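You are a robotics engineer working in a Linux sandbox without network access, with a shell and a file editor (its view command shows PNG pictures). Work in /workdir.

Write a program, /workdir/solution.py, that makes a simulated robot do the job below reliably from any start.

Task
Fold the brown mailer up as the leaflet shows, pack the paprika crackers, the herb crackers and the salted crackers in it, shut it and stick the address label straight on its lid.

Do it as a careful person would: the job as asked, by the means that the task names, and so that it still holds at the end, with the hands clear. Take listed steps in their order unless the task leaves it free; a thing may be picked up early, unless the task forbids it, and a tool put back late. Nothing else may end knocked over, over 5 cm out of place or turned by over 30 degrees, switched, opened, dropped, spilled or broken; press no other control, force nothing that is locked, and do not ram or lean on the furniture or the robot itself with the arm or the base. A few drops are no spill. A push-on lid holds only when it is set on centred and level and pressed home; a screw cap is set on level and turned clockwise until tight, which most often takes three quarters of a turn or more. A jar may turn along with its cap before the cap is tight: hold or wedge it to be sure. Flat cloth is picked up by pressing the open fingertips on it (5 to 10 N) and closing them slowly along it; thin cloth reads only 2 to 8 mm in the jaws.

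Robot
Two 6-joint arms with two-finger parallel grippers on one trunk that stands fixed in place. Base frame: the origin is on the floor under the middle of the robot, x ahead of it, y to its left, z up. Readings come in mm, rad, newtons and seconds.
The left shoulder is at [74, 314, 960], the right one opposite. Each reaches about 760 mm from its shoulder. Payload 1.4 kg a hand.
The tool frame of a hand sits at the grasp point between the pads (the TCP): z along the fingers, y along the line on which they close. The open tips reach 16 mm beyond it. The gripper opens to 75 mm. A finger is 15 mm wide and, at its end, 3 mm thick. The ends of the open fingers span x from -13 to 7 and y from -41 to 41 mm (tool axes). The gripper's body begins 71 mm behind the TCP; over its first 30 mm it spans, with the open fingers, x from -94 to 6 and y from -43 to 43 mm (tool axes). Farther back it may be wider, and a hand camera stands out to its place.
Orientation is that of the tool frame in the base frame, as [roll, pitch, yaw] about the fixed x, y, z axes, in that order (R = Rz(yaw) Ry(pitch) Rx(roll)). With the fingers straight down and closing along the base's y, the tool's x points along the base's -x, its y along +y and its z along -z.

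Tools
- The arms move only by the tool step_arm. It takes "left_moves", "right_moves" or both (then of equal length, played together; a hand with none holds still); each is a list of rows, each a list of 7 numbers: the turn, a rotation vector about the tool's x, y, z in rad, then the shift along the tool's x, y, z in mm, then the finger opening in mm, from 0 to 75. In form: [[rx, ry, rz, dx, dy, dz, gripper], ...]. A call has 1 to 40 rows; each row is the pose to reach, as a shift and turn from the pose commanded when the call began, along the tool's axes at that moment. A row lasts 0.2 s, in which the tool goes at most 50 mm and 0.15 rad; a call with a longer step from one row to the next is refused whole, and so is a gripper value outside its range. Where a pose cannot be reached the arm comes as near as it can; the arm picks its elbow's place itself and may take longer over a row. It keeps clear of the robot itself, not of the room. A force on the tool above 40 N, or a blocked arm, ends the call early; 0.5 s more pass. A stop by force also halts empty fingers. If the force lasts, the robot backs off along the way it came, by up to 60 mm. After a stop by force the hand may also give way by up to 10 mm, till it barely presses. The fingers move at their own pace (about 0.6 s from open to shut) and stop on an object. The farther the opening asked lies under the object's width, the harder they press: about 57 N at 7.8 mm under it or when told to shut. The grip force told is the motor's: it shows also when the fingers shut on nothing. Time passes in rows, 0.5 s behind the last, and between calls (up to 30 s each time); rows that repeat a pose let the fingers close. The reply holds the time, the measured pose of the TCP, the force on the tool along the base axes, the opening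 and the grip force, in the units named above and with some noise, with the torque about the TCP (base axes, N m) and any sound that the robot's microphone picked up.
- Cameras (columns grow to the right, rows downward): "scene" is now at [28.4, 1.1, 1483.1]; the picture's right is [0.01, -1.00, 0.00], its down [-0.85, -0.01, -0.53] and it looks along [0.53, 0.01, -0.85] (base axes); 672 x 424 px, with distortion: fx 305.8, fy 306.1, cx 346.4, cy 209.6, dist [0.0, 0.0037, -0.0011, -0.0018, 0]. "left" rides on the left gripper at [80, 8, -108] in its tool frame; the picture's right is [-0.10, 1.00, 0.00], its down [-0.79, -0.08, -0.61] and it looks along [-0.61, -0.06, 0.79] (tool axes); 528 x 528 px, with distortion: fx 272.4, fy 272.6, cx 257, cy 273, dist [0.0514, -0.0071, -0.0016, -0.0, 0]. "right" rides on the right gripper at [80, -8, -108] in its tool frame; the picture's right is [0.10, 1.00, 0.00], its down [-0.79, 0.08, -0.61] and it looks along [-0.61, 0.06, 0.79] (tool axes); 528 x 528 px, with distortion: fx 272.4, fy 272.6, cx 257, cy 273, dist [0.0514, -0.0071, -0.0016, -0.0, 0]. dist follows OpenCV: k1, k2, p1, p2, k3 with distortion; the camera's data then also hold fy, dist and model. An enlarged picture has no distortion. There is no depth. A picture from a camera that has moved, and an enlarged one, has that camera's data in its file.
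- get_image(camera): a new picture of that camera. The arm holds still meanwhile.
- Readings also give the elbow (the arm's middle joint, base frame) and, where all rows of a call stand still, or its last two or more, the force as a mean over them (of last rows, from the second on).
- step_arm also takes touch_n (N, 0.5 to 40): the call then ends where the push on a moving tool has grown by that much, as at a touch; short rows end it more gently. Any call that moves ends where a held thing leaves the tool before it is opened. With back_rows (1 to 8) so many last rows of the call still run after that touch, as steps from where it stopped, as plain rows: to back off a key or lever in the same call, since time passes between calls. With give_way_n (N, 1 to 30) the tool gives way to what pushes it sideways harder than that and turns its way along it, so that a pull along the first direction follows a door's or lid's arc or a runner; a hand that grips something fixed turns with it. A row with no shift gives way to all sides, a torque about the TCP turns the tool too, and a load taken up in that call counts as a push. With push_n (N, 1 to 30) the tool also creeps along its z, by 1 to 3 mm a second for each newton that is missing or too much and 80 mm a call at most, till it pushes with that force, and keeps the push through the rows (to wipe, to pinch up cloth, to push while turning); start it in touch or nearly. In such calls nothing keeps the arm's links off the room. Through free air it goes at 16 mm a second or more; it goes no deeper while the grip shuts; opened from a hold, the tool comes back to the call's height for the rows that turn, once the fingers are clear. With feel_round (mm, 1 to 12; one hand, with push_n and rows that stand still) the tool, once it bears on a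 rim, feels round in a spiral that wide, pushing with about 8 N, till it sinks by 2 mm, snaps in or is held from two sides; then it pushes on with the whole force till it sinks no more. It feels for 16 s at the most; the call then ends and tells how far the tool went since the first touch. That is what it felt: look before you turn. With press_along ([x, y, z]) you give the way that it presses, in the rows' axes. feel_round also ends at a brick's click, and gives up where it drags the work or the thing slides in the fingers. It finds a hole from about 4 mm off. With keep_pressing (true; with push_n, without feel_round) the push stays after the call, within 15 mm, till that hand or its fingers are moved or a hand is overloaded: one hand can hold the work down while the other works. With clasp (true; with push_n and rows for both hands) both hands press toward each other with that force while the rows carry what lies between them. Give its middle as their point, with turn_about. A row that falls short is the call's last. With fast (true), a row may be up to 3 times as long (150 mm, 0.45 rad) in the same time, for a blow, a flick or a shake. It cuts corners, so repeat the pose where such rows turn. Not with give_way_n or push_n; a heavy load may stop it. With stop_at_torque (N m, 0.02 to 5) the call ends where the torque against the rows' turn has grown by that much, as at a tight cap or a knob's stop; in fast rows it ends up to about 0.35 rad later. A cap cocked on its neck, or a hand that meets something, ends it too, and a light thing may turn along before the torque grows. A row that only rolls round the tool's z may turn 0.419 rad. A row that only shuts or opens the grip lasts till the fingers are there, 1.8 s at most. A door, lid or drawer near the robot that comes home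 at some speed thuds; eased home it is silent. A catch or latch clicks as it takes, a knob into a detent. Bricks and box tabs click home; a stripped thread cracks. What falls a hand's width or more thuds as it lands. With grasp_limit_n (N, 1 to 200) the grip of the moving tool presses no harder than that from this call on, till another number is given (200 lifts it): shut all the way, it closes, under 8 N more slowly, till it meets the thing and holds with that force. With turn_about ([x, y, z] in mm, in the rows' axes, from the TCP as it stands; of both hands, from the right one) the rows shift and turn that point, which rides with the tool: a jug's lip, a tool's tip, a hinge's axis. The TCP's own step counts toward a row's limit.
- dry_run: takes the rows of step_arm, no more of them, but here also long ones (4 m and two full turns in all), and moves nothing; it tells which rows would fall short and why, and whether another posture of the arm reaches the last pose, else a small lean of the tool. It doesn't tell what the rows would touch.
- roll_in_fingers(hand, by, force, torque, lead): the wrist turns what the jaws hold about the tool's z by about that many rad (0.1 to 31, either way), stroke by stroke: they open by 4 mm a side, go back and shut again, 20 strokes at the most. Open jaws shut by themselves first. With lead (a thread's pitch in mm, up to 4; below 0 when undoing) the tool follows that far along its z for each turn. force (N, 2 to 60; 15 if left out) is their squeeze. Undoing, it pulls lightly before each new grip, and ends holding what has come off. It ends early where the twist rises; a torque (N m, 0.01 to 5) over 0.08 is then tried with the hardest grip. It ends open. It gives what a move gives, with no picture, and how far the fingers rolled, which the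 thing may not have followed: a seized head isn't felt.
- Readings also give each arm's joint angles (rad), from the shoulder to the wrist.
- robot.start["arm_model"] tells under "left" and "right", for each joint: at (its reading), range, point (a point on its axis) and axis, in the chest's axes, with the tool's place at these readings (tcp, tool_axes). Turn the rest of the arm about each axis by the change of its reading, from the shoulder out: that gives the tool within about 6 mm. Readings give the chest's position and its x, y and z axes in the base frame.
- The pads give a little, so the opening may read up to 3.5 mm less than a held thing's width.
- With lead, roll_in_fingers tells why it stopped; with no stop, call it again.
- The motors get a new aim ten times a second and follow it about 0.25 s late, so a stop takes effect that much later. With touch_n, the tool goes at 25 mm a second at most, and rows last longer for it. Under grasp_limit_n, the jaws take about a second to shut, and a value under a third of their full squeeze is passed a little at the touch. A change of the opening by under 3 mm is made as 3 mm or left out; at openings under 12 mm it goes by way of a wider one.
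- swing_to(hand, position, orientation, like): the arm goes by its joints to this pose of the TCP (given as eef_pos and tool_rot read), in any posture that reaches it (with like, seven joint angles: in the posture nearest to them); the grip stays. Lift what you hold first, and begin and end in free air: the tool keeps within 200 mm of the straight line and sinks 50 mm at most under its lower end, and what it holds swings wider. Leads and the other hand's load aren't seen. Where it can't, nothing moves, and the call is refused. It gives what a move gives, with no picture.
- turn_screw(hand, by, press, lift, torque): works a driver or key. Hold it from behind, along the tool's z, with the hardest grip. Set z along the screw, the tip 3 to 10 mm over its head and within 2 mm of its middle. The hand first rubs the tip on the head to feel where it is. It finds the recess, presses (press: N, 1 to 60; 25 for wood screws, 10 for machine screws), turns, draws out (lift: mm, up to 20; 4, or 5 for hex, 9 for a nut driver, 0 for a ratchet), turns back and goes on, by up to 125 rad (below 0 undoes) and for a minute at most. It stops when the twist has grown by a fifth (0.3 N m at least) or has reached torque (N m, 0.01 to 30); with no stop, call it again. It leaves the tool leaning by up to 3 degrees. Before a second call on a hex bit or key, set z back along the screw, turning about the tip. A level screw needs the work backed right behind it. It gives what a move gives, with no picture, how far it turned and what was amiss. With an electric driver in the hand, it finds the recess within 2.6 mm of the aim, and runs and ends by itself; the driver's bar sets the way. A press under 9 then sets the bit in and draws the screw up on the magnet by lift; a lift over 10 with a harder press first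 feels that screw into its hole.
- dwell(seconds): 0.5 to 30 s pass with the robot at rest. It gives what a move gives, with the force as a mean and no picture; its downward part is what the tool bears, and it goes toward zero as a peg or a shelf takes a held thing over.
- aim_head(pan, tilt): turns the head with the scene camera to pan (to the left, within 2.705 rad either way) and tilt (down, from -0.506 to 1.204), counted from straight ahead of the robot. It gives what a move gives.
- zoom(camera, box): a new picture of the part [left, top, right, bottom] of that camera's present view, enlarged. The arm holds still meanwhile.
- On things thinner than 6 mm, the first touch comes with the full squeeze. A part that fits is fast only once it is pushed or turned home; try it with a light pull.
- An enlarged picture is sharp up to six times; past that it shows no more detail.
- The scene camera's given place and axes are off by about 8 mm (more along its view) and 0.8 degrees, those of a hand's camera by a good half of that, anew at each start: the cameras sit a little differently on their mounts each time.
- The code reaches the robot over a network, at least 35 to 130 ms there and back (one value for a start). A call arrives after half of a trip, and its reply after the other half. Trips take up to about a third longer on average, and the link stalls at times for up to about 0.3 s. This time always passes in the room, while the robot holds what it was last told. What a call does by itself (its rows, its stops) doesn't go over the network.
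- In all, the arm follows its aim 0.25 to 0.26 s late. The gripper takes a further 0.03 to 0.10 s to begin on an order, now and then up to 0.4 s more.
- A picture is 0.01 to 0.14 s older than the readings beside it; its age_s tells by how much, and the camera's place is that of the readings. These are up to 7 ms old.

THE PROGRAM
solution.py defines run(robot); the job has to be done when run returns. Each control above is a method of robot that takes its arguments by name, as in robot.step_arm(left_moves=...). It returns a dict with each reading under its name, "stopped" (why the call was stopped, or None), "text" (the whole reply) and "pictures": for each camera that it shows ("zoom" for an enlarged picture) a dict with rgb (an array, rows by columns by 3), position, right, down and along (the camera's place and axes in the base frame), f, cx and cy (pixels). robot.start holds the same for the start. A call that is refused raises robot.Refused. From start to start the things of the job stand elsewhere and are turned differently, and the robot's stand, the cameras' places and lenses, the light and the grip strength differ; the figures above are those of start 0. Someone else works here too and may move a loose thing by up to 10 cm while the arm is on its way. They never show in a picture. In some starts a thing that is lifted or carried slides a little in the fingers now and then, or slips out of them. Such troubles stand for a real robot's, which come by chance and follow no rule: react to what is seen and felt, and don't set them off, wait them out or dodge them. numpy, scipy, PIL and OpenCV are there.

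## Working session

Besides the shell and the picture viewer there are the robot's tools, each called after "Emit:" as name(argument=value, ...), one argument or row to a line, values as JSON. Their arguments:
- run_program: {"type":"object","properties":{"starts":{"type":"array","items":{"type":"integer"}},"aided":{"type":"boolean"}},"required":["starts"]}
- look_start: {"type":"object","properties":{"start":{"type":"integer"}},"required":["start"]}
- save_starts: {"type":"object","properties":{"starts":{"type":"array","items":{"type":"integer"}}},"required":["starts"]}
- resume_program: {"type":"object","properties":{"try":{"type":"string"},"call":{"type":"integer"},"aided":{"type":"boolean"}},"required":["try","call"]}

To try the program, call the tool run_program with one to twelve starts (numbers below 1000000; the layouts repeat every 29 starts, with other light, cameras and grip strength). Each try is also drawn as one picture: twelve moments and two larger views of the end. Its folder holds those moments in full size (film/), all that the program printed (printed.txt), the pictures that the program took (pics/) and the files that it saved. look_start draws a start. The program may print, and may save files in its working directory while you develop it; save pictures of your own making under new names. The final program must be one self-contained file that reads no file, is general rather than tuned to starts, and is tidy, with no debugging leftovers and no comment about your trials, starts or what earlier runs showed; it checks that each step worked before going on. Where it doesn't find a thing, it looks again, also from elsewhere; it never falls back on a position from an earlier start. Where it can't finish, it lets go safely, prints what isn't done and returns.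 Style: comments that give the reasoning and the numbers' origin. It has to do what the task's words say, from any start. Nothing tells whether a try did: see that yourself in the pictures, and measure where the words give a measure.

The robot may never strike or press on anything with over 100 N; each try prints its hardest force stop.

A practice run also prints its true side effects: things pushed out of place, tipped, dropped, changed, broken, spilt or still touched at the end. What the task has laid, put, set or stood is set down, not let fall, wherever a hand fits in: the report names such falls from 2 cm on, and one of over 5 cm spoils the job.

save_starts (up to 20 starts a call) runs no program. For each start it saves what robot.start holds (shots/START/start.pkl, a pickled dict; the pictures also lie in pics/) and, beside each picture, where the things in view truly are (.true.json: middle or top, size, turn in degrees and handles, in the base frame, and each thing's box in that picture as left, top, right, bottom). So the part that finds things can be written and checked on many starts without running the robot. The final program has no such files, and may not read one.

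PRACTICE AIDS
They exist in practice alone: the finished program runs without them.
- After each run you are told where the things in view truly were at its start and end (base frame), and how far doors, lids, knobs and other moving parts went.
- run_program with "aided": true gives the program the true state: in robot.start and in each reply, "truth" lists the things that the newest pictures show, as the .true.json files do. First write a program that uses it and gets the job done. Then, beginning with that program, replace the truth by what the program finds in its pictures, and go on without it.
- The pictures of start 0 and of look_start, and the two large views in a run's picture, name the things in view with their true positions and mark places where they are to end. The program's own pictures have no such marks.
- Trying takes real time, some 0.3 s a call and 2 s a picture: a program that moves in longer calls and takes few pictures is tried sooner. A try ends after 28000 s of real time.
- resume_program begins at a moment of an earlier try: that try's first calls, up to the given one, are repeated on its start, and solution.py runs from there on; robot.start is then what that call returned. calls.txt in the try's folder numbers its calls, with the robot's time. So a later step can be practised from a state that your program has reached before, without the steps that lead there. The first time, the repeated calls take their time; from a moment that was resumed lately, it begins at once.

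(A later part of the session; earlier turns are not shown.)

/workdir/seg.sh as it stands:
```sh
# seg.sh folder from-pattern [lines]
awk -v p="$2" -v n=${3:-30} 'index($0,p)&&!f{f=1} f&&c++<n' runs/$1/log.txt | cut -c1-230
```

View /workdir/pics/a.png

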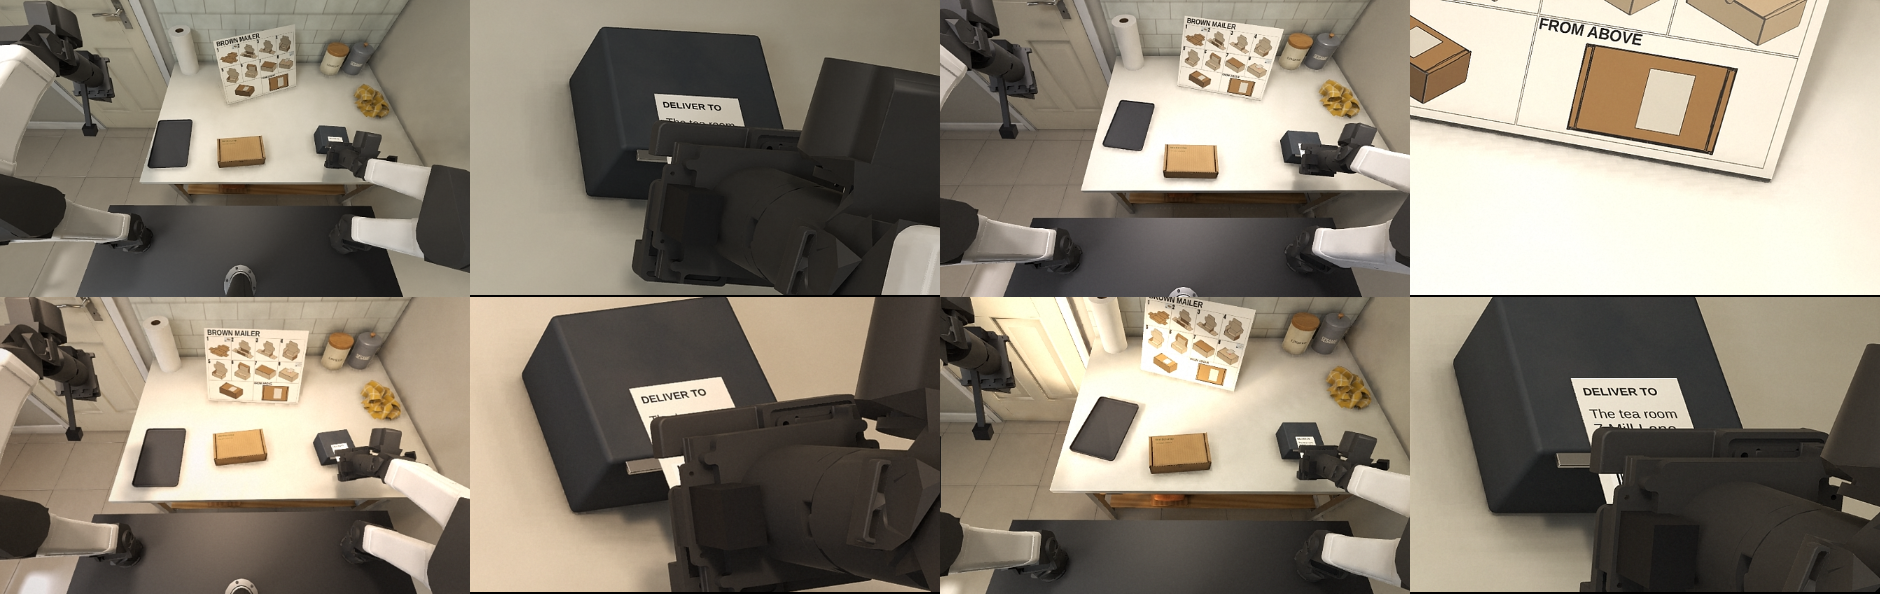

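```bash
cd /workdir && bash seg.sh 087_start58 "SABOTAGE w" 42 | cut -c1-200; echo; bash seg.sh 087_start64 "SABOTAGE w" 200 | cut -c1-190 | grep -v "move x\|^  cost" | head -110
```

```text
SABOTAGE w
TROUBLE fold the lid's flaps sabotage w
328 626s recover/back_off x1 R(6,-126,141) e(0,-1,0) F(0,-1,0) w24.0   
329 627s recover/back_off x3 R(6,-126,141) e(0,-1,0) F(1,0,0) w24.0   
330 628s recover/back_off x4 R(-44,-164,172) e(1,-1,2) F(1,0,0) w24.0   
331 631s recover/move x8 R(-32,-361,336) e(1,-2,-3) F(-1,0,-2) w24.0   
332 633s g/leave_lid x8 L(50,150,109) e(-1,1,-2) F(-2,-1,1) w30.1 lw=103 off(2,0,0) tilt 0 salte(9,47,12|1,0)  
333 637s recover/move x17 L(-27,416,339) e(1,0,0) F(0,0,-1) w30.1   
334 LOOK _run_code/recover 0.5s sh0.93  moved [ 3.   0.3 -0.2] err [ 1.1  0.7 -0.4] rfe 89>89(89) ri 89>89(86) rt 89>89(92) ro 89>89(89) li 88>88(89) lt 88>88(90) lo 90>90(89) lbe 90>90(89) lfe 90>90(
===== fold the lid's flaps call 334 t 637 wall 1804 [434.  -27.1   0.1]
335 638s _run_code/prepare_lid x1 L(-31,415,339) e(0,1,0) F(-1,-1,-1) w30.1 off(-1,-1,0) tilt 0  
336 LOOK prepare_lid/hold_lid 0.3s sh0.92  moved [-0.1  0.  -0. ] err [ 0.9  0.7 -0.4] L -1>-1(0) rw 46>47(45) T 39>39(34)
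337 LOOK hold_lid/take_front 0.3s sh0.93  moved [-0.1 -0.1 -0. ] err [ 0.9  0.7 -0.4] F 89>89(89) T 39>40(34)
338 643s approach/move x16 L(-57,70,75) e(-2,3,-3) F(-1,0,1) w44.2   
339 STAYS approach/stays_put True [ 0.2 -0.3 -0.3] 0.93
340 646s take_front/take x7 L(-57,45,31) e(0,1,-2) F(1,0,0) w2.2 off(1,-1,0) tilt 0 papri(11,-7,12|2,0) herb(6,-50,12|0,0)  
341 647s hold_lid/take_front x1 L(-59,45,31) e(-2,2,-1) F(1,-1,0) w2.2 off(-2,0,0) tilt 4 papri(10,-7,17|2,4) herb(5,-50,16|0,4) salte(8,47,16|1,4)  
342 648s hold_lid/bear x6 L(-59,45,31) e(-4,3,-3) F(0,1,10) w2.2   
343 653s fold_wing/move x18 R(49,-156,122) e(0,0,-1) F(1,0,0) w36.0   
344 LOOK hold_lid/fold_wing 0.5s sh0.95  moved [ 0.1 -0.3 -0.3] err [ 2.  -0.6 -0.7] F 85>85(89)
345 656s hold_lid/fold_wing x10 R(49,-66,122) e(15,-13,1) F(4,-6,0) w35.9 L=4 off(0,7,3) tilt 4 papri(9,-7,17|3,4) herb(5,-50,17|1,4) salte(7,46,17|2,4)  
346 658s hold_lid/fold_wing x5 R(59,-66,121) e(2,-5,-1) F(-1,0,0) w0.0 L=1  
TROUBLE fold the lid's flaps the right hand has not got what it should hold
348 658s recover/back_off x1 R(59,-66,121) e(2,-5,-1) F(-2,0,-1) w0.0   
349 660s recover/back_off x3 R(59,-66,121) e(2,-5,-1) F(-2,0,0) w0.0   
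350 661s recover/back_off x4 R(60,-129,151) e(0,-3,-2) F(-1,1,0) w0.0   
351 665s recover/move x17 R(-31,-361,336) e(-1,-3,1) F(0,0,-1) w0.0   
352 666s recover/back_off x2 L(-59,45,31) e(-3,5,-1) F(0,0,0) w2.2   
353 667s recover/back_off x3 L(-59,45,31) e(-3,5,-1) F(1,0,1) w26.2 off(-2,6,3) tilt 0 papri(10,-7,12|2,0) herb(6,-50,12|0,0) salte(8,46,12|1,0)  
354 669s recover/back_off x4 L(-65,80,92) e(1,1,-3) F(0,0,-2) w26.2   
355 672s recover/move x14 L(-34,416,339) e(-1,3,2) F(-1,0,-1) w26.2   
356 LOOK _run_code/recover 0.5s sh0.93  moved [-0.5  6.1  2.1] err [ 1.5  0.5 -0.6] rfe 89>89(89) ri 89>89(86) rt 89>89(92) ro 89>89(89) li 88>88(89) lt 88>88(90) lo 90>90(89) lbe 90>90(89) lfe 90>90(
===== fold the lid's flaps call 356 t 672 wall 1910 [433.4 -21.3   1.9]
357 674s _run_code/prepare_lid x1 L(-18,410,339) e(-1,3,3) F(1,0,0) w30.3 off(-2,0,1) tilt 0  
358 LOOK prepare_lid/hold_lid 0.3s sh0.93  moved [-0.5  0.1  0. ] err [ 1.   0.6 -0.6] L 0>0(0) rw 47>47(45) T 40>39(34)
359 LOOK hold_lid/take_front 0.3s sh0.95  moved [-0.3 -0.  -0. ] err [ 0.6  0.6 -0.6] F 85>86(89) T 39>39(34)
360 679s approach/move x15 L(-61,70,75) e(-1,1,-2) F(-1,-1,2) w44.2   
361 STAYS approach/stays_put True [ 0.2 -0.4 -0.2] 0.95
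362 682s take_front/take x7 L(-58,45,31) e(-1,0,-3) F(-1,1,0) w2.2 off(0,-1,1) tilt 3 papri(11,-8,15|0,3) herb(5,-51,15|-1,3) salte(10,45,15|-1,3)  
363 683s hold_lid/take_front x1 L(-59,45,31) e(-1,0,-2) F(0,0,1) w2.2   
364 685s hold_lid/bear x6 L(-59,45,31) e(-3,1,-4) F(0,-1,8) w2.2   
365 689s fold_wing/move x18 R(47,-156,121) e(1,0,0) F(-1,-1,0) w36.0   

SABOTAGE w
TROUBLE fold the lid's flaps sabotage w
327 636s recover/back_off x1 R(6,-126,141) e(1,-1,3) F(0,1,0) w24.0   
328 638s recover/back_off x3 R(6,-126,141) e(1,-1,3) F(2,0,-1) w24.0   
329 639s recover/back_off x4 R(-44,-164,172) e(1,0,2) F(0,0,0) w24.0 salte(7,49,12|-1,0)  
331 644s g/leave_lid x8 L(50,150,109) e(-2,1,0) F(-2,0,1) w30.0 lw=103 off(3,-2,0) tilt 0 herb(5,-48,12|-2,0) salte(7,50,12|-1,0)  
333 LOOK _run_code/recover 0.4s sh0.95  moved [ 4.1 -2.  -0.6] err [ 0.8 -0.1 -0.1] rfe 90>90(89) F 89>89(89) ro 89>89(89) lfe 90>90(89) rt 90>90(92) ri 90>90(86) lo 90>90(89) rbe 90>90(89) 
===== fold the lid's flaps call 333 t 648 wall 1872 [421.  -25.2   0.2]
334 649s _run_code/prepare_lid x1 L(-18,413,339) e(0,1,1) F(1,0,-1) w30.0 off(-1,0,0) tilt 0  
335 LOOK prepare_lid/hold_lid 0.3s sh0.93  moved [-0.1  0.  -0. ] err [ 0.7 -0.  -0.2] rw 46>46(45) L -1>-1(0) T 38>39(35)
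336 LOOK hold_lid/take_front 0.3s sh0.94  moved [-0.2  0.1 -0. ] err [ 0.5  0.  -0.2] F 89>89(89) T 39>40(35)
338 STAYS approach/stays_put True [ 0.1 -0.6 -0.1] 0.96
339 657s take_front/take x7 L(-57,45,31) e(2,-1,0) F(0,0,0) w2.4 off(2,0,0) tilt 0 papri(3,5,12|-1,0)  
340 658s hold_lid/take_front x1 L(-59,45,31) e(0,-1,0) F(1,0,0) w2.4 off(-1,0,0) tilt 4 papri(3,5,16|-1,4) herb(4,-48,16|-2,4) salte(6,50,16|0,4)  
341 660s hold_lid/bear x6 L(-59,45,31) e(-3,1,-1) F(0,0,9) w2.4   
343 LOOK hold_lid/fold_wing 0.5s sh0.95  moved [-1.6  0.5  0.4] err [ 0.9 -1.4 -0.8] F 85>85(89)
344 667s hold_lid/fold_wing x10 R(49,-66,122) e(13,-13,-1) F(3,-6,1) w35.9 L=6 off(0,6,3) tilt 5 papri(2,4,16|-1,5) herb(3,-48,16|-2,5) salte(6,49,16|-1,5)  
345 669s hold_lid/fold_wing x5 R(58,-66,121) e(2,-5,-2) F(-1,0,-1) w0.0 L=1  
TROUBLE fold the lid's flaps the right hand has not got what it should hold
347 670s recover/back_off x1 R(58,-66,121) e(2,-5,-2) F(0,0,0) w0.0   
348 671s recover/back_off x3 R(58,-66,121) e(2,-5,-2) F(-2,0,0) w0.0   
349 672s recover/back_off x4 R(59,-129,151) e(-1,-3,-2) F(-1,1,0) w0.0 B=91  
351 677s recover/back_off x2 L(-57,45,31) e(-3,3,0) F(0,0,0) w2.4 herb(3,-48,16|-2,3)  
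352 679s recover/back_off x3 L(-57,45,31) e(-3,2,1) F(1,-1,0) w26.4 off(-2,5,1) tilt 0 papri(3,4,12|-1,0) herb(5,-48,12|-2,0) salte(6,49,12|0,0)  
353 680s recover/back_off x4 L(-62,80,92) e(-1,0,2) F(1,-1,0) w26.4   
355 LOOK _run_code/recover 0.4s sh0.97  moved [-0.8  5.3  1.1] err [ 1.1 -0.1  0.3] rfe 90>90(89) F 85>85(89) ro 89>89(89) lfe 90>90(89) rt 90>90(92) ri 90>90(86) lo 90>90(89) rbe 90>90(89) 
===== fold the lid's flaps call 355 t 684 wall 2001 [418.3 -19.3   1.6]
356 685s _run_code/prepare_lid x1 L(-5,407,339) e(0,2,2) F(1,0,-1) w30.4 off(-1,0,0) tilt 0  
357 LOOK prepare_lid/hold_lid 0.3s sh0.97  moved [-0.4  0.1 -0. ] err [ 0.7 -0.   0.3] rw 44>44(45) L 0>0(0)
358 LOOK hold_lid/take_front 0.3s sh0.97  moved [-0.4  0.  -0. ] err [ 0.3 -0.   0.3] F 85>86(89)
360 STAYS approach/stays_put True [-0.1 -0.5 -0.1] 0.96
361 693s take_front/take x7 L(-58,45,31) e(-1,0,-2) F(-1,1,0) w2.2 off(-1,0,1) tilt 2 papri(3,3,14|-2,2) salte(8,48,15|-3,2)  
362 694s hold_lid/take_front x1 L(-59,45,31) e(-2,0,-1) F(1,-1,-2) w2.2 off(-3,1,1) tilt 3 herb(4,-49,16|-3,3)  
363 696s hold_lid/bear x6 L(-59,45,31) e(-3,3,-3) F(2,-2,6) w2.2   
365 LOOK hold_lid/fold_wing 0.5s sh0.95  moved [-2.7  0.   0.5] err [ 0.5 -1.  -0.2] F 85>85(89)
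366 704s hold_lid/fold_wing x10 R(46,-66,121) e(-5,4,-2) F(0,-1,-1) w36.1 rw=125 L=-2 off(2,4,2) tilt 2 papri(3,3,14|-3,2) herb(2,-49,14|-4,2) salte(9,48,14|-3,2)  
367 705s hold_lid/fold_wing x5 R(56,-66,121) e(-1,0,-1) F(-3,0,-1) w4.8 rw=172 herb(3,-49,13|-4,2)  
TROUBLE fold the lid's flaps the right hand has not got what it should hold
369 706s recover/back_off x1 R(56,-66,121) e(-1,0,-1) F(-1,-1,0) w4.8   
370 707s recover/back_off x3 R(56,-66,121) e(-2,-2,-2) F(-2,-1,0) w28.8 rw=141  
371 709s recover/back_off x4 R(56,-129,151) e(0,-2,-3) F(-1,0,0) w28.8 rw=94  
373 714s recover/back_off x2 L(-56,45,31) e(-6,2,-2) F(0,1,0) w2.2 off(-2,3,1) tilt 2 papri(3,3,13|-3,2) herb(3,-49,13|-4,2) salte(9,48,13|-3,2)  
374 716s recover/back_off x3 L(-56,45,31) e(-5,2,-2) F(0,0,-1) w26.2 off(-2,3,1) tilt 0 salte(9,48,11|-3,0)  
375 717s recover/back_off x4 L(-61,80,92) e(-1,1,2) F(0,-1,0) w26.2   
377 LOOK _run_code/recover 1.1s sh0.97  moved [-2.6  3.6  0.8] err [-0.   0.6 -0.4] rfe 90>90(89) F 85>85(89) ro 89>89(89) lfe 90>90(89) rt 89>90(92) ri 89>90(86) lo 90>90(89) rbe 90>90(89) 
===== shut the lid call 377 t 720 wall 2122 [412.1 -15.6   2.9]
379 STAYS approach/stays_put True [-0.4  0.1 -0. ] 0.97
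380 726s shut/close_lid x2 R(71,-13,208) e(1,1,2) F(-3,-1,-2) w60.8   
381 731s shut/close_lid x20 R(-39,-12,120) e(1,-2,-2) F(2,0,2) w57.8 L=56 T=44 salte(9,48,11|-3,0)  
383 735s shut/close_lid x3 L(66,-12,42) e(4,0,3) F(2,0,0) w0.0 salte(8,48,11|-2,0)  
384 739s shut/close_lid x15 R(-33,-12,78) e(-9,-12,-10) F(-4,-1,0) w35.4 L(64,-12,42) e(4,-2,9) F(4,1,1) w0.0 L=82 T=53 off(6,-4,6) tilt 0 papri(1,3,12|-4,0) herb(0,-50,12|-4,0) salte(7,48,1
385 742s shut/close_lid x11 R(-65,-12,47) e(-3,-9,1) F(-3,-2,13) w75.0 L(79,-12,42) e(-1,-1,0) F(-1,0,0) w0.0 L=87 T=24 off(0,-5,4) tilt 0 papri(1,2,11|-4,0) herb(0,-51,11|-4,0) salte(7,48,1
386 744s shut/close_lid x8 R(-65,-12,117) e(2,0,2) F(0,2,0) w75.0 L=49  
389 LOOK _run_code/shut 1.9s sh0.87  moved [  9.2 -13.6  11.5] err [ 0.1 -0.   0.2] L 90>55(49) T 89>89(26)
===== shut the lid call 389 t 751 wall 2203 [421.4 -29.2  14.5]
391 STAYS approach/stays_put False [0. 0. 0.] 0.87
393 LOOK close_lid/approach 2.1s sh0.98  moved [ 1.2  7.2 -1. ] err [-0.6  0.1 -0.8] L 55>48(56) T 89>38(33)
395 767s shut/close_lid x2 R(-37,-13,102) e(-2,-2,-3) F(-2,0,1) w49.0 L=70 T=35 off(19,7,0) tilt 0 papri(0,2,12|-4,0) herb(0,-52,12|-4,0) salte(7,49,12|-4,0)  
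396 768s shut/close_lid x3 R(-29,-12,102) e(-10,-4,-9) F(0,1,0) w46.0 L=73  
398 773s shut/close_lid x3 L(66,-12,42) e(14,1,10) F(3,1,1) w0.0 off(16,7,1) tilt 0 papri(0,1,11|-3,0) salte(7,48,11|-4,0)  
399 776s shut/close_lid x14 R(-33,-12,78) e(22,1,14) F(1,-1,2) w34.3 L(64,-12,42) e(-8,-8,10) F(2,1,3) w0.0 off(-6,-2,0) tilt 0 papri(0,2,12|-3,0) herb(0,-54,12|-4,0) salte(7,50,12|-4,0)  
400 779s shut/close_lid x11 R(-65,-12,47) e(25,-1,31) F(-3,-3,25) w74.2 L(79,-12,42) e(-2,0,1) F(-1,0,-1) w0.0 L=87 T=15 off(-39,-4,-5) tilt 0 papri(1,1,11|-4,0) herb(-1,-55,11|-5,0) salte(7
401 781s shut/close_lid x8 R(-65,-12,117) e(4,-2,4) F(1,0,0) w75.0 L=63 T=26 off(-60,-8,-9) tilt 0 papri(1,1,12|-4,0) herb(-1,-55,12|-5,0) salte(7,49,12|-5,0)  
406 LOOK _run_code/shut 4.5s sh0.92 WIDE moved [-57.9 -21.9  -9.4] err [-1.6 -0.5 -0.2] L 90>89(52) T 89>89(26)
===== stick the label on call 406 t 788 wall 2306 [364.7 -44.    4.1]
407 LOOK _run_code/put_label_on 0.4s sh0.91  moved [-0.   0.1 -0.1] err [-1.6 -0.4 -0.2] L 89>89(52) T 89>88(26)
408 LABEL None
414 800s put_label_on/peel_label x8 R(51,-222,75) e(2,-1,5) F(-3,1,2) w0.3 addre(74,-225,82|80,0)  
415 802s put_label_on/peel_label x7 R(46,-222,105) e(-2,-2,2) F(1,0,-1) w0.3 addre(61,-228,96|80,31)  
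416 804s put_label_on/peel_label x4 R(46,-222,165) e(1,0,3) F(0,0,-1) w0.3 addre(63,-225,154|80,34)  
418 STAYS approach/stays_put True [0.  0.1 0.1] 0.77
419 808s put_label_on/stick_label x4 R(-15,-20,109) e(0,-1,1) F(-1,0,1) w0.3 L=59 addre(1,-20,95|-90,35)  
420 INJAWS [-7.8  1.   1.1]
421 809s put_label_on/stick_label x2 R(-7,-21,109) e(0,-1,2) F(0,0,0) w0.3 addre(9,-21,97|89,35)  
422 810s put_label_on/stick_label x2 R(-7,-21,97) e(0,-1,1) F(-1,-1,2) w0.3 L=64 addre(10,-20,86|89,31)  
423 813s put_label_on/stick_label x9 R(-14,-21,67) e(2,0,6) F(0,0,2) w0.3 L=82 off(4,0,0) tilt 0 papri(1,1,12|-4,0) addre(8,-22,72|88,7)  
425 817s put_label_on/stick_label x3 L(23,-6,71) e(1,-1,0) F(-1,1,1) w0.0   
426 820s put_label_on/stick_label x8 L(23,-6,61) e(5,0,4) F(0,0,11) w0.0 L=87 addre(8,-22,69|89,2)  
427 822s put_label_on/stick_label x12 R(-50,-21,73) e(-1,-1,-1) F(1,1,-1) w8.5 addre(6,-22,63|89,2)  
428 824s put_label_on/stick_label x4 R(-57,-41,116) e(-1,0,1) F(0,1,0) w8.5 L(23,-6,73) e(6,-5,9) F(1,-1,1) w0.0 L=64 addre(11,-22,81|89,25)  
431 STAYS approach/stays_put True [-0.7  0.1  0.1] 0.85
432 835s put_label_on/dab x11 L(34,-20,73) e(4,-6,4) F(3,-1,0) w0.0 L=58 off(0,0,0) tilt 0 papri(0,1,12|-4,0) addre(13,-21,85|89,30)  
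433 838s put_label_on/dab x11 L(18,-20,73) e(6,-5,2) F(1,0,0) w0.0 L=71 herb(-1,-55,12|-5,0) addre(9,-22,76|88,17)  
434 841s put_label_on/dab x11 L(2,-20,73) e(7,-5,7) F(1,-2,0) w0.0 L=65 off(-14,0,-5) tilt 0 papri(0,3,12|-4,0) herb(-2,-54,12|-5,0) salte(8,51,12|-5,0) addre(10,-21,81|88,23)  
435 844s put_label_on/dab x11 L(-14,-20,73) e(9,-5,4) F(1,1,0) w0.0 L=72 off(-18,1,-6) tilt 3 papri(0,2,13|-4,3) herb(-4,-55,12|-6,3) salte(7,51,13|-5,3) addre(4,-22,76|88,13)  
436 846s put_label_on/dab x11 L(-30,-20,73) e(3,-5,6) F(-1,0,0) w0.0 B=14 off(-27,0,-9) tilt 14 papri(-1,2,13|-5,14) herb(-5,-55,10|-6,14) salte(5,50,15|-5,14) addre(-8,-23,76|88,4)  
442 LOOK _run_code/put_label_on 9.0s sh0.12 WIDE moved [0. 0. 0.] err [98.2 29.1 21.8] B 3>3(177) L 89>89(70) T 88>88(27)
TROUBLE stick the label on the mailer is not to be made out
450 LOOK _run_code/recover 10.7s sh0.19 WIDE moved [0. 0. 0.] err [98.2 29.1 21.8] B 0>0(178) rfe 90>90(89) F 87>87(90) ro 89>89(89) lfe 89>89(89) rt 90>90(92) ri 90>90(86) lo 90>90(89) rbe 
===== stick the label on call 450 t 861 wall 2588 [364.7 -43.9   4.1]
455 LOOK _run_code/put_label_on 9.4s sh0.18 WIDE moved [0. 0. 0.] err [98.2 29.1 21.8] B 0>0(178) L 89>89(70) T 88>88(27)
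TROUBLE stick the label on the mailer is not to be made out
```

```bash
cd /workdir && cat m/h_sides.py; bash seg.sh 087_start62 "SABOTAGE r1" 75 | cut -c1-210 | grep -v "move x\|^  cost" | head -60
```

```text
# ------------------------------------------------------------------ ears and side walls

EAR_IN = 58.0  # an ear that rests this far in is swept the rest of the way by its side wall
FLAP_UP = 17.0  # under a side flap that rests this high, a finger gets without help


def push_ear(job, hand, ear):
    """A fingertip sweeps the ear to 155 degrees, from where it springs back to about 78."""
    s, x = SIDE[hand], 74.5 if 'back' in ear else -74.5
    flat = ['base', ear] + [f'{h} {part}' for h in SIDE for part in ('outer', 'top', 'inner')
                            if job.angles[h + ' outer'] < 10]

    def station(angle, behind=5, aside=(0, 0, 0)):
        angles = {**job.angles, ear: angle}
        R, t = folded(angles)[ear]
        P = np.maximum(R @ [x, s * 133, -behind] + t, [-np.inf, -np.inf, 15]) + aside
        return P, np.vstack([card_points(angles, flat), (COVER[ear] + 10 * Z) @ R.T + t])
    ways = route(job, hand, [station(0, 26, (0, s * 40, 40)), station(0, 24)]
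                 + [station(angle) for angle in (0, 25, 50, 75, 100, 120, 140, 155, 130, 100)]
                 + [station(85, 18), station(85, 18, (0, s * 30, 30))])
    job.move(hand, ways[0])
    job.go({hand: ways[1:10]}, 12)
    job.go({hand: ways[10:]}, 20)
    job.angles[ear] = 76


def fold_ears(job, hand):
    def typical_poses(job):
        for x, y, z, toward, tilt, spin in ((80, 173, 60, 80, 40, 10), (75, 133, 20, 80, 45, 10), (35, 70, 25, 135, 55, 25),
                                            (-70, 133, 20, 120, 55, -80), (-30, 65, 20, 85, 55, -90)):
            job.move(hand, at([x, s * y, z], leaning(s * toward, tilt, s * spin), 0))
    s, ears = SIDE[hand], (hand + ' back ear', hand + ' front ear')
    hold_front(job, other(hand))
    bring(job, typical_poses)
    bear(job, other(hand))
    for ear in ears:
        job.look(*ears)
        if job.angles[ear] < EAR_IN:
            push_ear(job, hand, ear)
    job.move(hand)
    job.look(*ears)


def flap_point(s, angle, behind=3):
    """Just outside a side flap that stands at this angle, 102 mm from its crease."""
    return np.array([0, s * (SIDE_Y + 102 * cos(angle) + behind * sin(angle)),
                     CARD / 2 + 102 * sin(angle) - behind * cos(angle)])


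def lift_flap(job, hand):
    """The holder rolls the mailer so that a fingertip gets under the side flap, which then creases it."""
    s, holder = SIDE[hand], other(hand)
    level, R = wall_grip(holder, -1, 78), rot(X, -s * 48) @ rot(Y, -15) @ DOWN
    job.go({holder: [level]})  # leaning out, the wall lifts its ear, which would else wedge the flap down
    job.angles['front'] = 78
    job.look()
    job.move(hand, at([0, s * 250, 80], R, 0))
    job.go({holder: [turned(level, rot(X, s * 11), -s * 110 * Y)]})
    job.go({hand: [at([0, s * y, z]) for y, z in ((242, 45), (232, 9), (198, 9))]}, 15)
    job.go({hand: [at(flap_point(s, angle, 5)) for angle in (15, 25, 35)],
            holder: [level, at(force=-3 * Z), at(force=-6 * Z)]}, 20)
    job.go({hand: [at(flap_point(s, angle, 5)) for angle in (45, 60, 75, 90, 98)]}, 15)
    job.go({hand: [at(flap_point(s, angle, 5)) for angle in (85, 70, 55, 42)] + [at([0, s * 220, 85])]}, 25)
    job.go({holder: [wall_grip(holder, -1, FRONT_HELD)]})
    job.angles.update({hand + ' outer': 38, 'front': FRONT_HELD})


def easier_side(job, sides, work, holder):
    """The side on which work(job, side) has more room; a handover of the front wall counts a little against it."""
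    def cost(side):
        def rehearsed(job):
            job.release()
            take_front(job, holder(side))
            work(job, side)
        return best_place(job, rehearsed)[1] + 40 * (job.holds[holder(side)] != 'front')
    return sides[0] if len(sides) == 1 else min(sides, key=cost)


def raise_flap(job):
    hand = easier_side(job, [hand for hand in SIDE if job.angles[hand + ' outer'] < FLAP_UP], lift_flap, other)
    hold_front(job, other(hand))
    bring_and(job, lambda job: lift_flap(job, hand))
    job.move(hand)
    job.look(hand + ' outer')


def straddle(s, P, tilt, opening, force=(0, 0, 0), lean=30):
    """Jaws across a side wall, the inner fingertip at P."""
    R = rot(X, -s * tilt) @ rot(Y, -lean) @ DOWN
    return at(P + R[:, 1] * s * opening / 2 - 5 * X, R, opening, force)


def inner_point(s, angle, x=0, up=45):
    """On the inner wall, as it rolls over the top of the upright outer one."""
    return np.array([x, s * (96 - up * sin(angle) + 3 * cos(angle)), 60 + up * cos(angle) + 3 * sin(angle)])


def inward_and_down(s, angle):
    return -2.5 * np.array([0, s * cos(angle), sin(angle)])


def stand_flap_up(job, hand):
    """Push the flap upright; the jaws open on the way, for the outer finger will back the wall."""
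    s = SIDE[hand]

    def push(angle, tilt, opening):
        return straddle(s, flap_point(s, angle), tilt, opening, lean=15 + min(angle, 90) / 6)
    job.move(hand, shifted(push(18, 42, 0), [0, s * 28, 45]))
    job.go({hand: [shifted(push(18, 42, 0), [0, s * 24, 14]), push(18, 42, 0)]}, 20)
    job.go({hand: [push(*stage) for stage in ((34, 42, 0), (50, 40, 0), (62, 35, 14), (70, 35, 28), (78, 35, 42),
                                              (86, 35, 56), (92, 35, 56))]}, 15)


def fold_top(job, hand):
    s = SIDE[hand]
    job.go({hand: [straddle(s, inner_point(s, angle), 35 - angle / 4, 56, inward_and_down(s, angle))
                   for angle in (15, 30, 45, 60, 75, 90, 100)]}, 10)


def fold_top_and_front(job, hand, curled=0):
    """While the inner finger folds the top, the outer one goes round to the front wall and keeps it upright:
    the ear of a leaning wall stands up into the fold and jams it. The top may be `curled` so far already."""
    s = SIDE[hand]

    def tips(angle, x, up, outer, aside, push=0):
        angle = max(angle, curled)
        inner = inner_point(s, angle, x, up)
        span = np.multiply(outer, [1, s, 1]) - inner
        across, toward = unit(span), np.array([0.55, -s * aside, -0.8])
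        opening = min(75, norm(span))
        return at(inner + across * opening / 2, frame(toward - across * (across @ toward), s * across), opening,
                  inward_and_down(s, angle) * min(1, angle / 30) + push * X)
    job.go({hand: [tips(*stage) for stage in ((6, -25, 38, (-62, 132, 68), 0.5), (14, -30, 34, (-86, 104, 62), 0.4),
                                              (26, -26, 32, (-86, 80, 52), 0.25))]}, 12)
    job.go({hand: [tips(*stage, 0.25, 0.7) for stage in ((34, -16, 32, (-70, 78, 47)), (40, -8, 32, (-56, 78, 47)))]}, 6)
    job.go({hand: [tips(angle, -8, up, (-56, 76, 45), 0.2, 0.7)
                   for angle, up in ((52, 33), (65, 35), (78, 37), (90, 39), (100, 40), (100, 40))]}, 8)
    job.go({hand: [tips(100, x, 43, outer, 0.15) for x, outer in (
        (-12, (-72, 84, 42)), (-18, (-70, 108, 42)), (-15, (-36, 121, 42)), (-5, (-5, 110, 45)))]}, 12)


def curl_flap_up(job, hand):
    """A side that has sprung open again stays curled: the outer finger pushes it up, the inner one comes down on top."""
    s = SIDE[hand]

    def push(y, z, tilt, opening, inward, down=0):
        inner = np.array([0, s * (y - opening * cos(tilt)), z + opening * sin(tilt)])
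        return straddle(s, inner, tilt, opening, (0, -s * inward, -down))
    job.move(hand, drawn_back(push(150, 40, 45, 62, 0), 45))
    job.go({hand: [push(*stage) for stage in (
        (150, 40, 45, 62, 0), (132, 36, 44, 62, 1), (116, 41, 40, 60, 2), (103, 45, 32, 56, 2.5),
        (100, 45, 20, 54, 2), (100, 45, 10, 52, 1, 2))]}, 10)


def fold_inner_down(job, hand):
    """The inner finger takes the inner wall down while the outer one holds the outer wall against it.
    The jaws get low before they narrow: squeezed higher up, the wall's edge wedges on the base."""
    s = SIDE[hand]
    job.go({hand: [straddle(s, np.array([0, s * y, z]), tilt, (outside - y) / cos(tilt), -newtons * Z)
                   for y, z, tilt, outside, newtons in (
                       (54, 46, 8, 106, 2), (59, 36, 5, 104, 2), (64, 26, 2, 103, 2), (68, 19, 0, 103, 2.5),
                       (70, 16, 0, 103, 3), (74, 16, 0, 102, 3), (78, 16, 0, 102, 2.5))]}, 5)


def seat(job, hand):
    """Squeeze the double wall flat, then drag the inner wall down by friction till its tabs click into the base."""
    s = SIDE[hand]

    def pinch(z, opening, newtons=0):
        return at([-5, s * 94, z], None, opening, -newtons * Z)
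    for newtons in (16, 19, 19):  # from 20 N on the arm counts as blocked
        job.go({hand: [pinch(15, 0)] * 5 + [pinch(17, 7)] * 4})
        job.expect_grip(hand, 5, 24)
        if job.width(hand) > 14:  # wedged; a lower grip frees it
            job.go({hand: [pinch(15, 32)] * 2 + [pinch(12, 32, 4)] * 3 + [pinch(12, 24, 3)]})
            continue
        job.go({hand: [pinch(13, 7, 12)] * 3 + [pinch(10, 7, newtons)] * 4}, 3)
        if job.hears_click():
            break
        job.go({hand: [pinch(14, 7)] * 2 + [pinch(20, 15)] * 2})
    else:
        raise Trouble(f'the tabs of the {hand} side do not click')
    job.go({hand: [pinch(14, 7)] * 2 + [pinch(14, 14)] * 2 + [pinch(14, 36)] * 2 + [pinch(85, 36)]})
    job.angles.update({hand + ' ' + part: 90 for part in ('outer', 'top', 'inner', 'front ear', 'back ear')},
                      front=88, back=88)
    job.rolled.add(hand)
    # The wall's top still slopes; pressing on it sends the tabs right home.
    top = np.array([-10, s * 93, 59])
    job.go({hand: [at(top + 21 * Z, rot(Y, -15) @ rot(Z, s * 45) @ DOWN, 0), at(top + 9 * Z)]})
    job.go({hand: pressing(top, 16) + [at(force=-16 * Z)]}, 3)
    job.go({hand: [at(top + 3 * Z)] * 2 + [at(top + 40 * Z)]}, 15)


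def push_wing_back(job, hand):
    """The wing by which the blank was lifted stands forward, in the side flap's way, till it is bent back."""
    s = SIDE[hand]
    job.move(hand, straddle(s, np.array([20, s * 130, 122]), 42, 0))
    job.go({hand: [at([38, s * 126, 118]), at([70, s * 124, 118], force=X), at(force=X), at([25, s * 132, 122])]}, 10)
    job.angles[hand + ' wing'] = 2


def roll_over(job, hand):
    if hand == job.lead:
        push_wing_back(job, hand)
    if job.angles[hand + ' top'] + job.angles[hand + ' inner'] > 50:
        curl_flap_up(job, hand)
        if not job.rolled:
            fold_top_and_front(job, hand, 95)
    else:
        stand_flap_up(job, hand)
        (fold_top if job.rolled else fold_top_and_front)(job, hand)
    job.hears_click()
    job.angles.update({hand + ' outer': 50, hand + ' top': 38, hand + ' inner': 63})  # as it springs open if let go
    fold_inner_down(job, hand)
    seat(job, hand)


def pull_lid_upright(job, hand):
    """Take the lid from its side; by it the hand holds the back wall up and the base down."""
    def grip(back, opening=0, force=(0, 0, 0)):
        R = wall_grip(hand, -1, 180 - np.clip(back, 78, 86), lean=50).R  # leaning back keeps the lid off the other hand
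        return at(wall_grip(hand, 1, back, 72, height=120).P, R, opening, force)
    job.move(hand, drawn_back(grip(job.angles['back'], 70), 90))
    job.go({hand: [grip(job.angles['back'], 70), grip(72, 36)] + [grip(78)] * 3}, 15)
    job.expect_grip(hand)
    job.holds[hand] = 'lid'
    job.go({hand: [grip(back, 0, (-0.8, 0, -newtons)) for back, newtons in ((84, 2), (89, 4), (93, 6), (93, 9))]}, 8)
    job.angles['back'] = 89


def take_side(job, hand):
    take(job, hand, at([-8, SIDE[hand] * 95, 28], rot(Y, -25) @ DOWN, 0), 'side', 40, 60, (6.5, 13))


def roll_first(job, hand):
    bear(job, hand)
    job.look('back')
    pull_lid_upright(job, other(hand))
    let_go(job, hand)
    job.angles['front'] = 74
    roll_over(job, hand)


def roll_second(job, hand):
    bear(job, other(hand))
    job.look()
    roll_over(job, hand)


def roll_side(job):
    """The ears only stay in the fold while both walls stand upright. Once one side is rolled, it keeps them so;
    before that, the other hand has to hold the back wall."""
    if not job.rolled:
        hand = easier_side(job, list(SIDE), roll_first, lambda side: side)
        hold_front(job, hand)
        return bring_and(job, lambda job: roll_first(job, hand))
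    helper, = job.rolled
    hand = other(helper)
    if job.holds[helper] != 'side':
        job.look()
        take_side(job, helper)
    if job.holds[hand]:
        let_go(job, hand, 40, 80)
        job.move(hand)
    bring_and(job, lambda job: roll_second(job, hand))


SABOTAGE r1
TROUBLE roll side wall 1 over sabotage r1
193 401s recover/back_off x1 L(-5,90,16) e(-2,-2,-3) F(0,1,1) w24.9   
194 402s recover/back_off x3 L(-5,90,16) e(-3,-2,-3) F(0,0,0) w24.9   
195 404s recover/back_off x4 L(-47,91,70) e(0,0,0) F(0,1,1) w23.7 F=81 li=51 lt=73 L=4 off(-39,4,1) tilt 7  STOP stopped in row 4 (left hand): the held thing left the tool; the commanded pose is now the 
196 405s recover/back_off x2 R(50,-72,121) e(-11,-1,-8) F(1,2,8) w2.1 lfe=86 li=38 lt=59 lo=82 L=7 off(-39,3,1) tilt 1  
199 409s recover/back_off x2 R(50,-72,121) e(-10,0,-5) F(0,2,1) w2.1   
200 410s recover/back_off x3 R(50,-72,121) e(-4,-3,-7) F(0,1,1) w26.1 B=71 L=1 rw=15 off(-47,4,-4) tilt 0  
201 412s recover/back_off x4 R(53,-126,166) e(-1,-2,-5) F(-2,0,-1) w26.1 B=61  
206 LOOK _run_code/recover 14.7s sh0.97 WIDE moved [-46.7  10.3  -4.4] err [-0.1 -0.2  0.6] rfe 74>73(73) F 74>72(72) lfe 73>71(73) ro 30>29(30) rt 1>1(1) ri 2>2(1) li 63>55(37) lt 38>32(53) lo 50>54(51) rbe 75
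===== roll side wall 1 over call 206 t 416 wall 1175 [376.  100.8 -14. ]
207 LOOK hold_front/take_front 2.6s sh0.97  moved [-0.1  0.1 -0. ] err [-0.2 -0.1  0.6] F 72>72(72) li 55>54(37) lt 32>32(53)
209 STAYS approach/stays_put True [-3.4 -1.9  2.2] 0.97
210 443s take_front/take x7 L(-68,45,31) e(14,-9,9) F(-2,1,8) w2.4 F=78 lfe=77 li=37 lt=47 lo=51 off(10,6,-1) tilt 0  
211 444s hold_front/take_front x1 L(-59,45,31) e(9,-8,10) F(-3,0,7) w2.4 F=82 lo=48  
212 448s roll_first/bear x6 L(-59,45,31) e(8,-7,9) F(-2,-1,17) w2.4   
213 LOOK roll_side/roll_first 1.3s sh0.96  moved [12.   2.4 -0.5] err [-0.2 -0.6  0.1] lfe 70>70(80) li 54>54(37) lt 32>32(47) lo 54>54(48) B 59>57(59)
215 455s roll_first/pull_lid_upright x12 R(81,-72,119) e(0,-2,-4) F(1,-1,0) w2.1 rw=2  
216 457s roll_first/pull_lid_upright x7 R(50,-72,121) e(8,-3,-7) F(3,3,6) w2.1 lbe=82  
217 459s roll_first/let_go x7 L(-75,64,74) e(1,-2,3) F(0,0,0) w30.3 F=72 lfe=73  
219 468s roll_over/curl_flap_up x15 L(-5,74,50) e(-3,-1,0) F(0,0,3) w53.7 F=68 lfe=96 li=59 lo=90 lbe=90  
220 472s roll_over/fold_top_and_front x16 L(-56,72,56) e(-2,3,-3) F(1,0,0) w62.7 lfe=73 li=37 lt=51 lo=41 lbe=81 off(-2,0,0) tilt 0  
221 473s roll_over/fold_top_and_front x5 L(-32,71,54) e(-12,4,-8) F(-3,0,2) w51.9 F=82 lt=54 lo=35  
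222 475s roll_over/fold_top_and_front x6 L(-32,66,51) e(-12,6,-8) F(-2,0,0) w54.9   
223 478s roll_over/fold_top_and_front x14 L(-5,82,50) e(-39,10,-21) F(-7,0,3) w58.2 F=70 li=45 lt=72 lbe=77 rw=-1 off(8,4,-4) tilt 0  
224 481s g/fold_inner_down x11 L(-5,90,16) e(-12,16,6) F(-7,1,15) w24.9 F=63 lfe=94 li=33 lt=83 lo=40 lbe=82 rw=-4 off(30,2,-8) tilt 0  
225 484s roll_over/seat x9 L(-5,94,17) e(-3,7,5) F(-2,2,2) w7.8 F=53 lfe=91 li=42 lt=74 lo=34 lbe=85 off(41,-1,-8) tilt 0  
226 486s roll_over/seat x9 L(-5,94,10) e(-7,6,4) F(-10,5,29) w6.3   
227 488s roll_over/seat x7 L(-5,94,20) e(-3,7,1) F(-3,0,0) w14.7 lfe=83 lo=31  
228 491s roll_over/seat x9 L(-5,94,17) e(-1,6,4) F(-2,1,2) w6.6 F=50 lt=70 lo=35 off(44,-4,-7) tilt 0  
229 493s roll_over/seat x10 L(-5,94,10) e(-6,5,3) F(-7,1,28) w6.9   
230 495s roll_over/seat x7 L(-5,94,20) e(-1,6,1) F(-2,1,0) w15.0 lfe=79  
231 498s roll_over/seat x9 L(-5,94,17) e(-1,6,4) F(-2,0,2) w7.2   
232 500s roll_over/seat x10 L(-5,94,10) e(-7,5,2) F(-8,1,27) w7.5   
233 502s roll_over/seat x7 L(-5,94,20) e(-1,6,0) F(-1,0,1) w15.6 lt=66  
TROUBLE roll side wall 1 over the tabs of the left side do not click
235 503s recover/back_off x1 L(-5,94,20) e(-1,5,0) F(-2,0,-1) w15.6   
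236 504s recover/back_off x3 L(-5,94,20) e(-1,5,0) F(-2,0,0) w15.6   
237 506s recover/back_off x4 L(-40,94,81) e(1,1,1) F(2,1,-1) w15.3 F=57 lfe=73 li=34 lt=50 lo=47 B=92 rw=0 off(30,-2,-4) tilt 0  
239 509s recover/back_off x2 R(50,-72,121) e(4,-1,-2) F(0,0,-1) w2.1 ro=11 B=85 off(-5,7,-1) tilt 2  
240 510s recover/back_off x3 R(50,-72,121) e(3,0,-2) F(1,1,1) w26.1 B=77 rw=7 off(-15,7,-6) tilt 0  
241 512s recover/back_off x4 R(53,-126,166) e(0,0,1) F(0,0,0) w26.1 B=61 off(-24,3,-12) tilt 0  
243 LOOK _run_code/recover 5.8s sh0.96  moved [-22.6   6.9 -11.4] err [ 0.  -2.   0.7] rfe 72>73(72) F 74>56(57) lfe 70>68(73) ro 29>3(13) rt 2>15(0) ri 2>3(1) li 63>59(34) lt 38>24(50) lo 50>49(47) rbe 75>75(7
===== roll side wall 1 over call 243 t 515 wall 1442 [365.2 110.1 -25.9]
244 LOOK hold_front/take_front 1.6s sh0.96  moved [ 0.1  0.4 -0.1] err [ 0.2 -1.6  0.6] F 56>56(57) lfe 68>68(73) ro 3>4(13) rt 15>14(0) li 59>58(34) lt 24>23(50) rw 12>12(8)
246 STAYS approach/stays_put True [-0.2  0.3  0.1] 0.94
247 531s take_front/take x7 R(-79,-45,31) e(3,10,8) F(0,0,1) w2.4 F=79 B=57 off(-11,12,-1) tilt 1  
248 532s hold_front/take_front x2 R(-59,-45,31) e(-10,8,6) F(-2,0,4) w2.4 F=86 lfe=82 off(-12,11,1) tilt 0  
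carry right [365.4 110.4 -26. ] -> [370.  100.4 -20. ]
249 534s carry/carry x3 R(-59,-45,31) e(-2,7,6) F(0,2,2) w2.4 off(-2,9,0) tilt 1  
250 536s take_over/let_go x6 R(-63,-70,74) e(-1,1,0) F(1,0,0) w29.4 F=72 lfe=73  
252 LOOK take_over/take_front 0.8s sh0.97  moved [0.7 7.6 0.8] err [-0.5 -0.9  0.4] F 85>74(72) ro 4>6(13) rt 14>14(0) li 58>57(34) lt 23>22(50) lo 51>50(44)
254 STAYS approach/stays_put True [0.  0.1 0.1] 0.96
255 548s take_front/take x7 L(-66,45,31) e(2,0,0) F(1,0,1) w2.4 F=81 lfe=76 lo=43 off(-3,1,1) tilt 0  
256 549s take_over/take_front x1 L(-59,45,31) e(-1,-1,0) F(-2,0,2) w2.4 F=84 lfe=80 off(0,0,1) tilt 0  
257 552s roll_first/bear x6 L(-59,45,31) e(-1,0,-1) F(-1,2,11) w2.4   
258 LOOK roll_side/roll_first 1.1s sh0.95  moved [-0.  -0.7  0.9] err [ 0.5 -0.6  0.4] lfe 69>69(80) ro 6>6(13) rt 14>13(0) li 57>57(34) lt 22>21(50) lo 50>48(43) B 56>55(56) rw 11>12(8)
260 560s roll_first/pull_lid_upright x12 R(81,-72,119) e(0,-2,-1) F(1,0,0) w2.1 rw=2  
261 562s roll_first/pull_lid_upright x7 R(50,-72,121) e(5,-3,-3) F(2,1,7) w2.1 lbe=84  
262 564s roll_first/let_go x7 L(-62,72,74) e(0,1,2) F(0,-1,0) w30.3 F=72 lfe=73  
```

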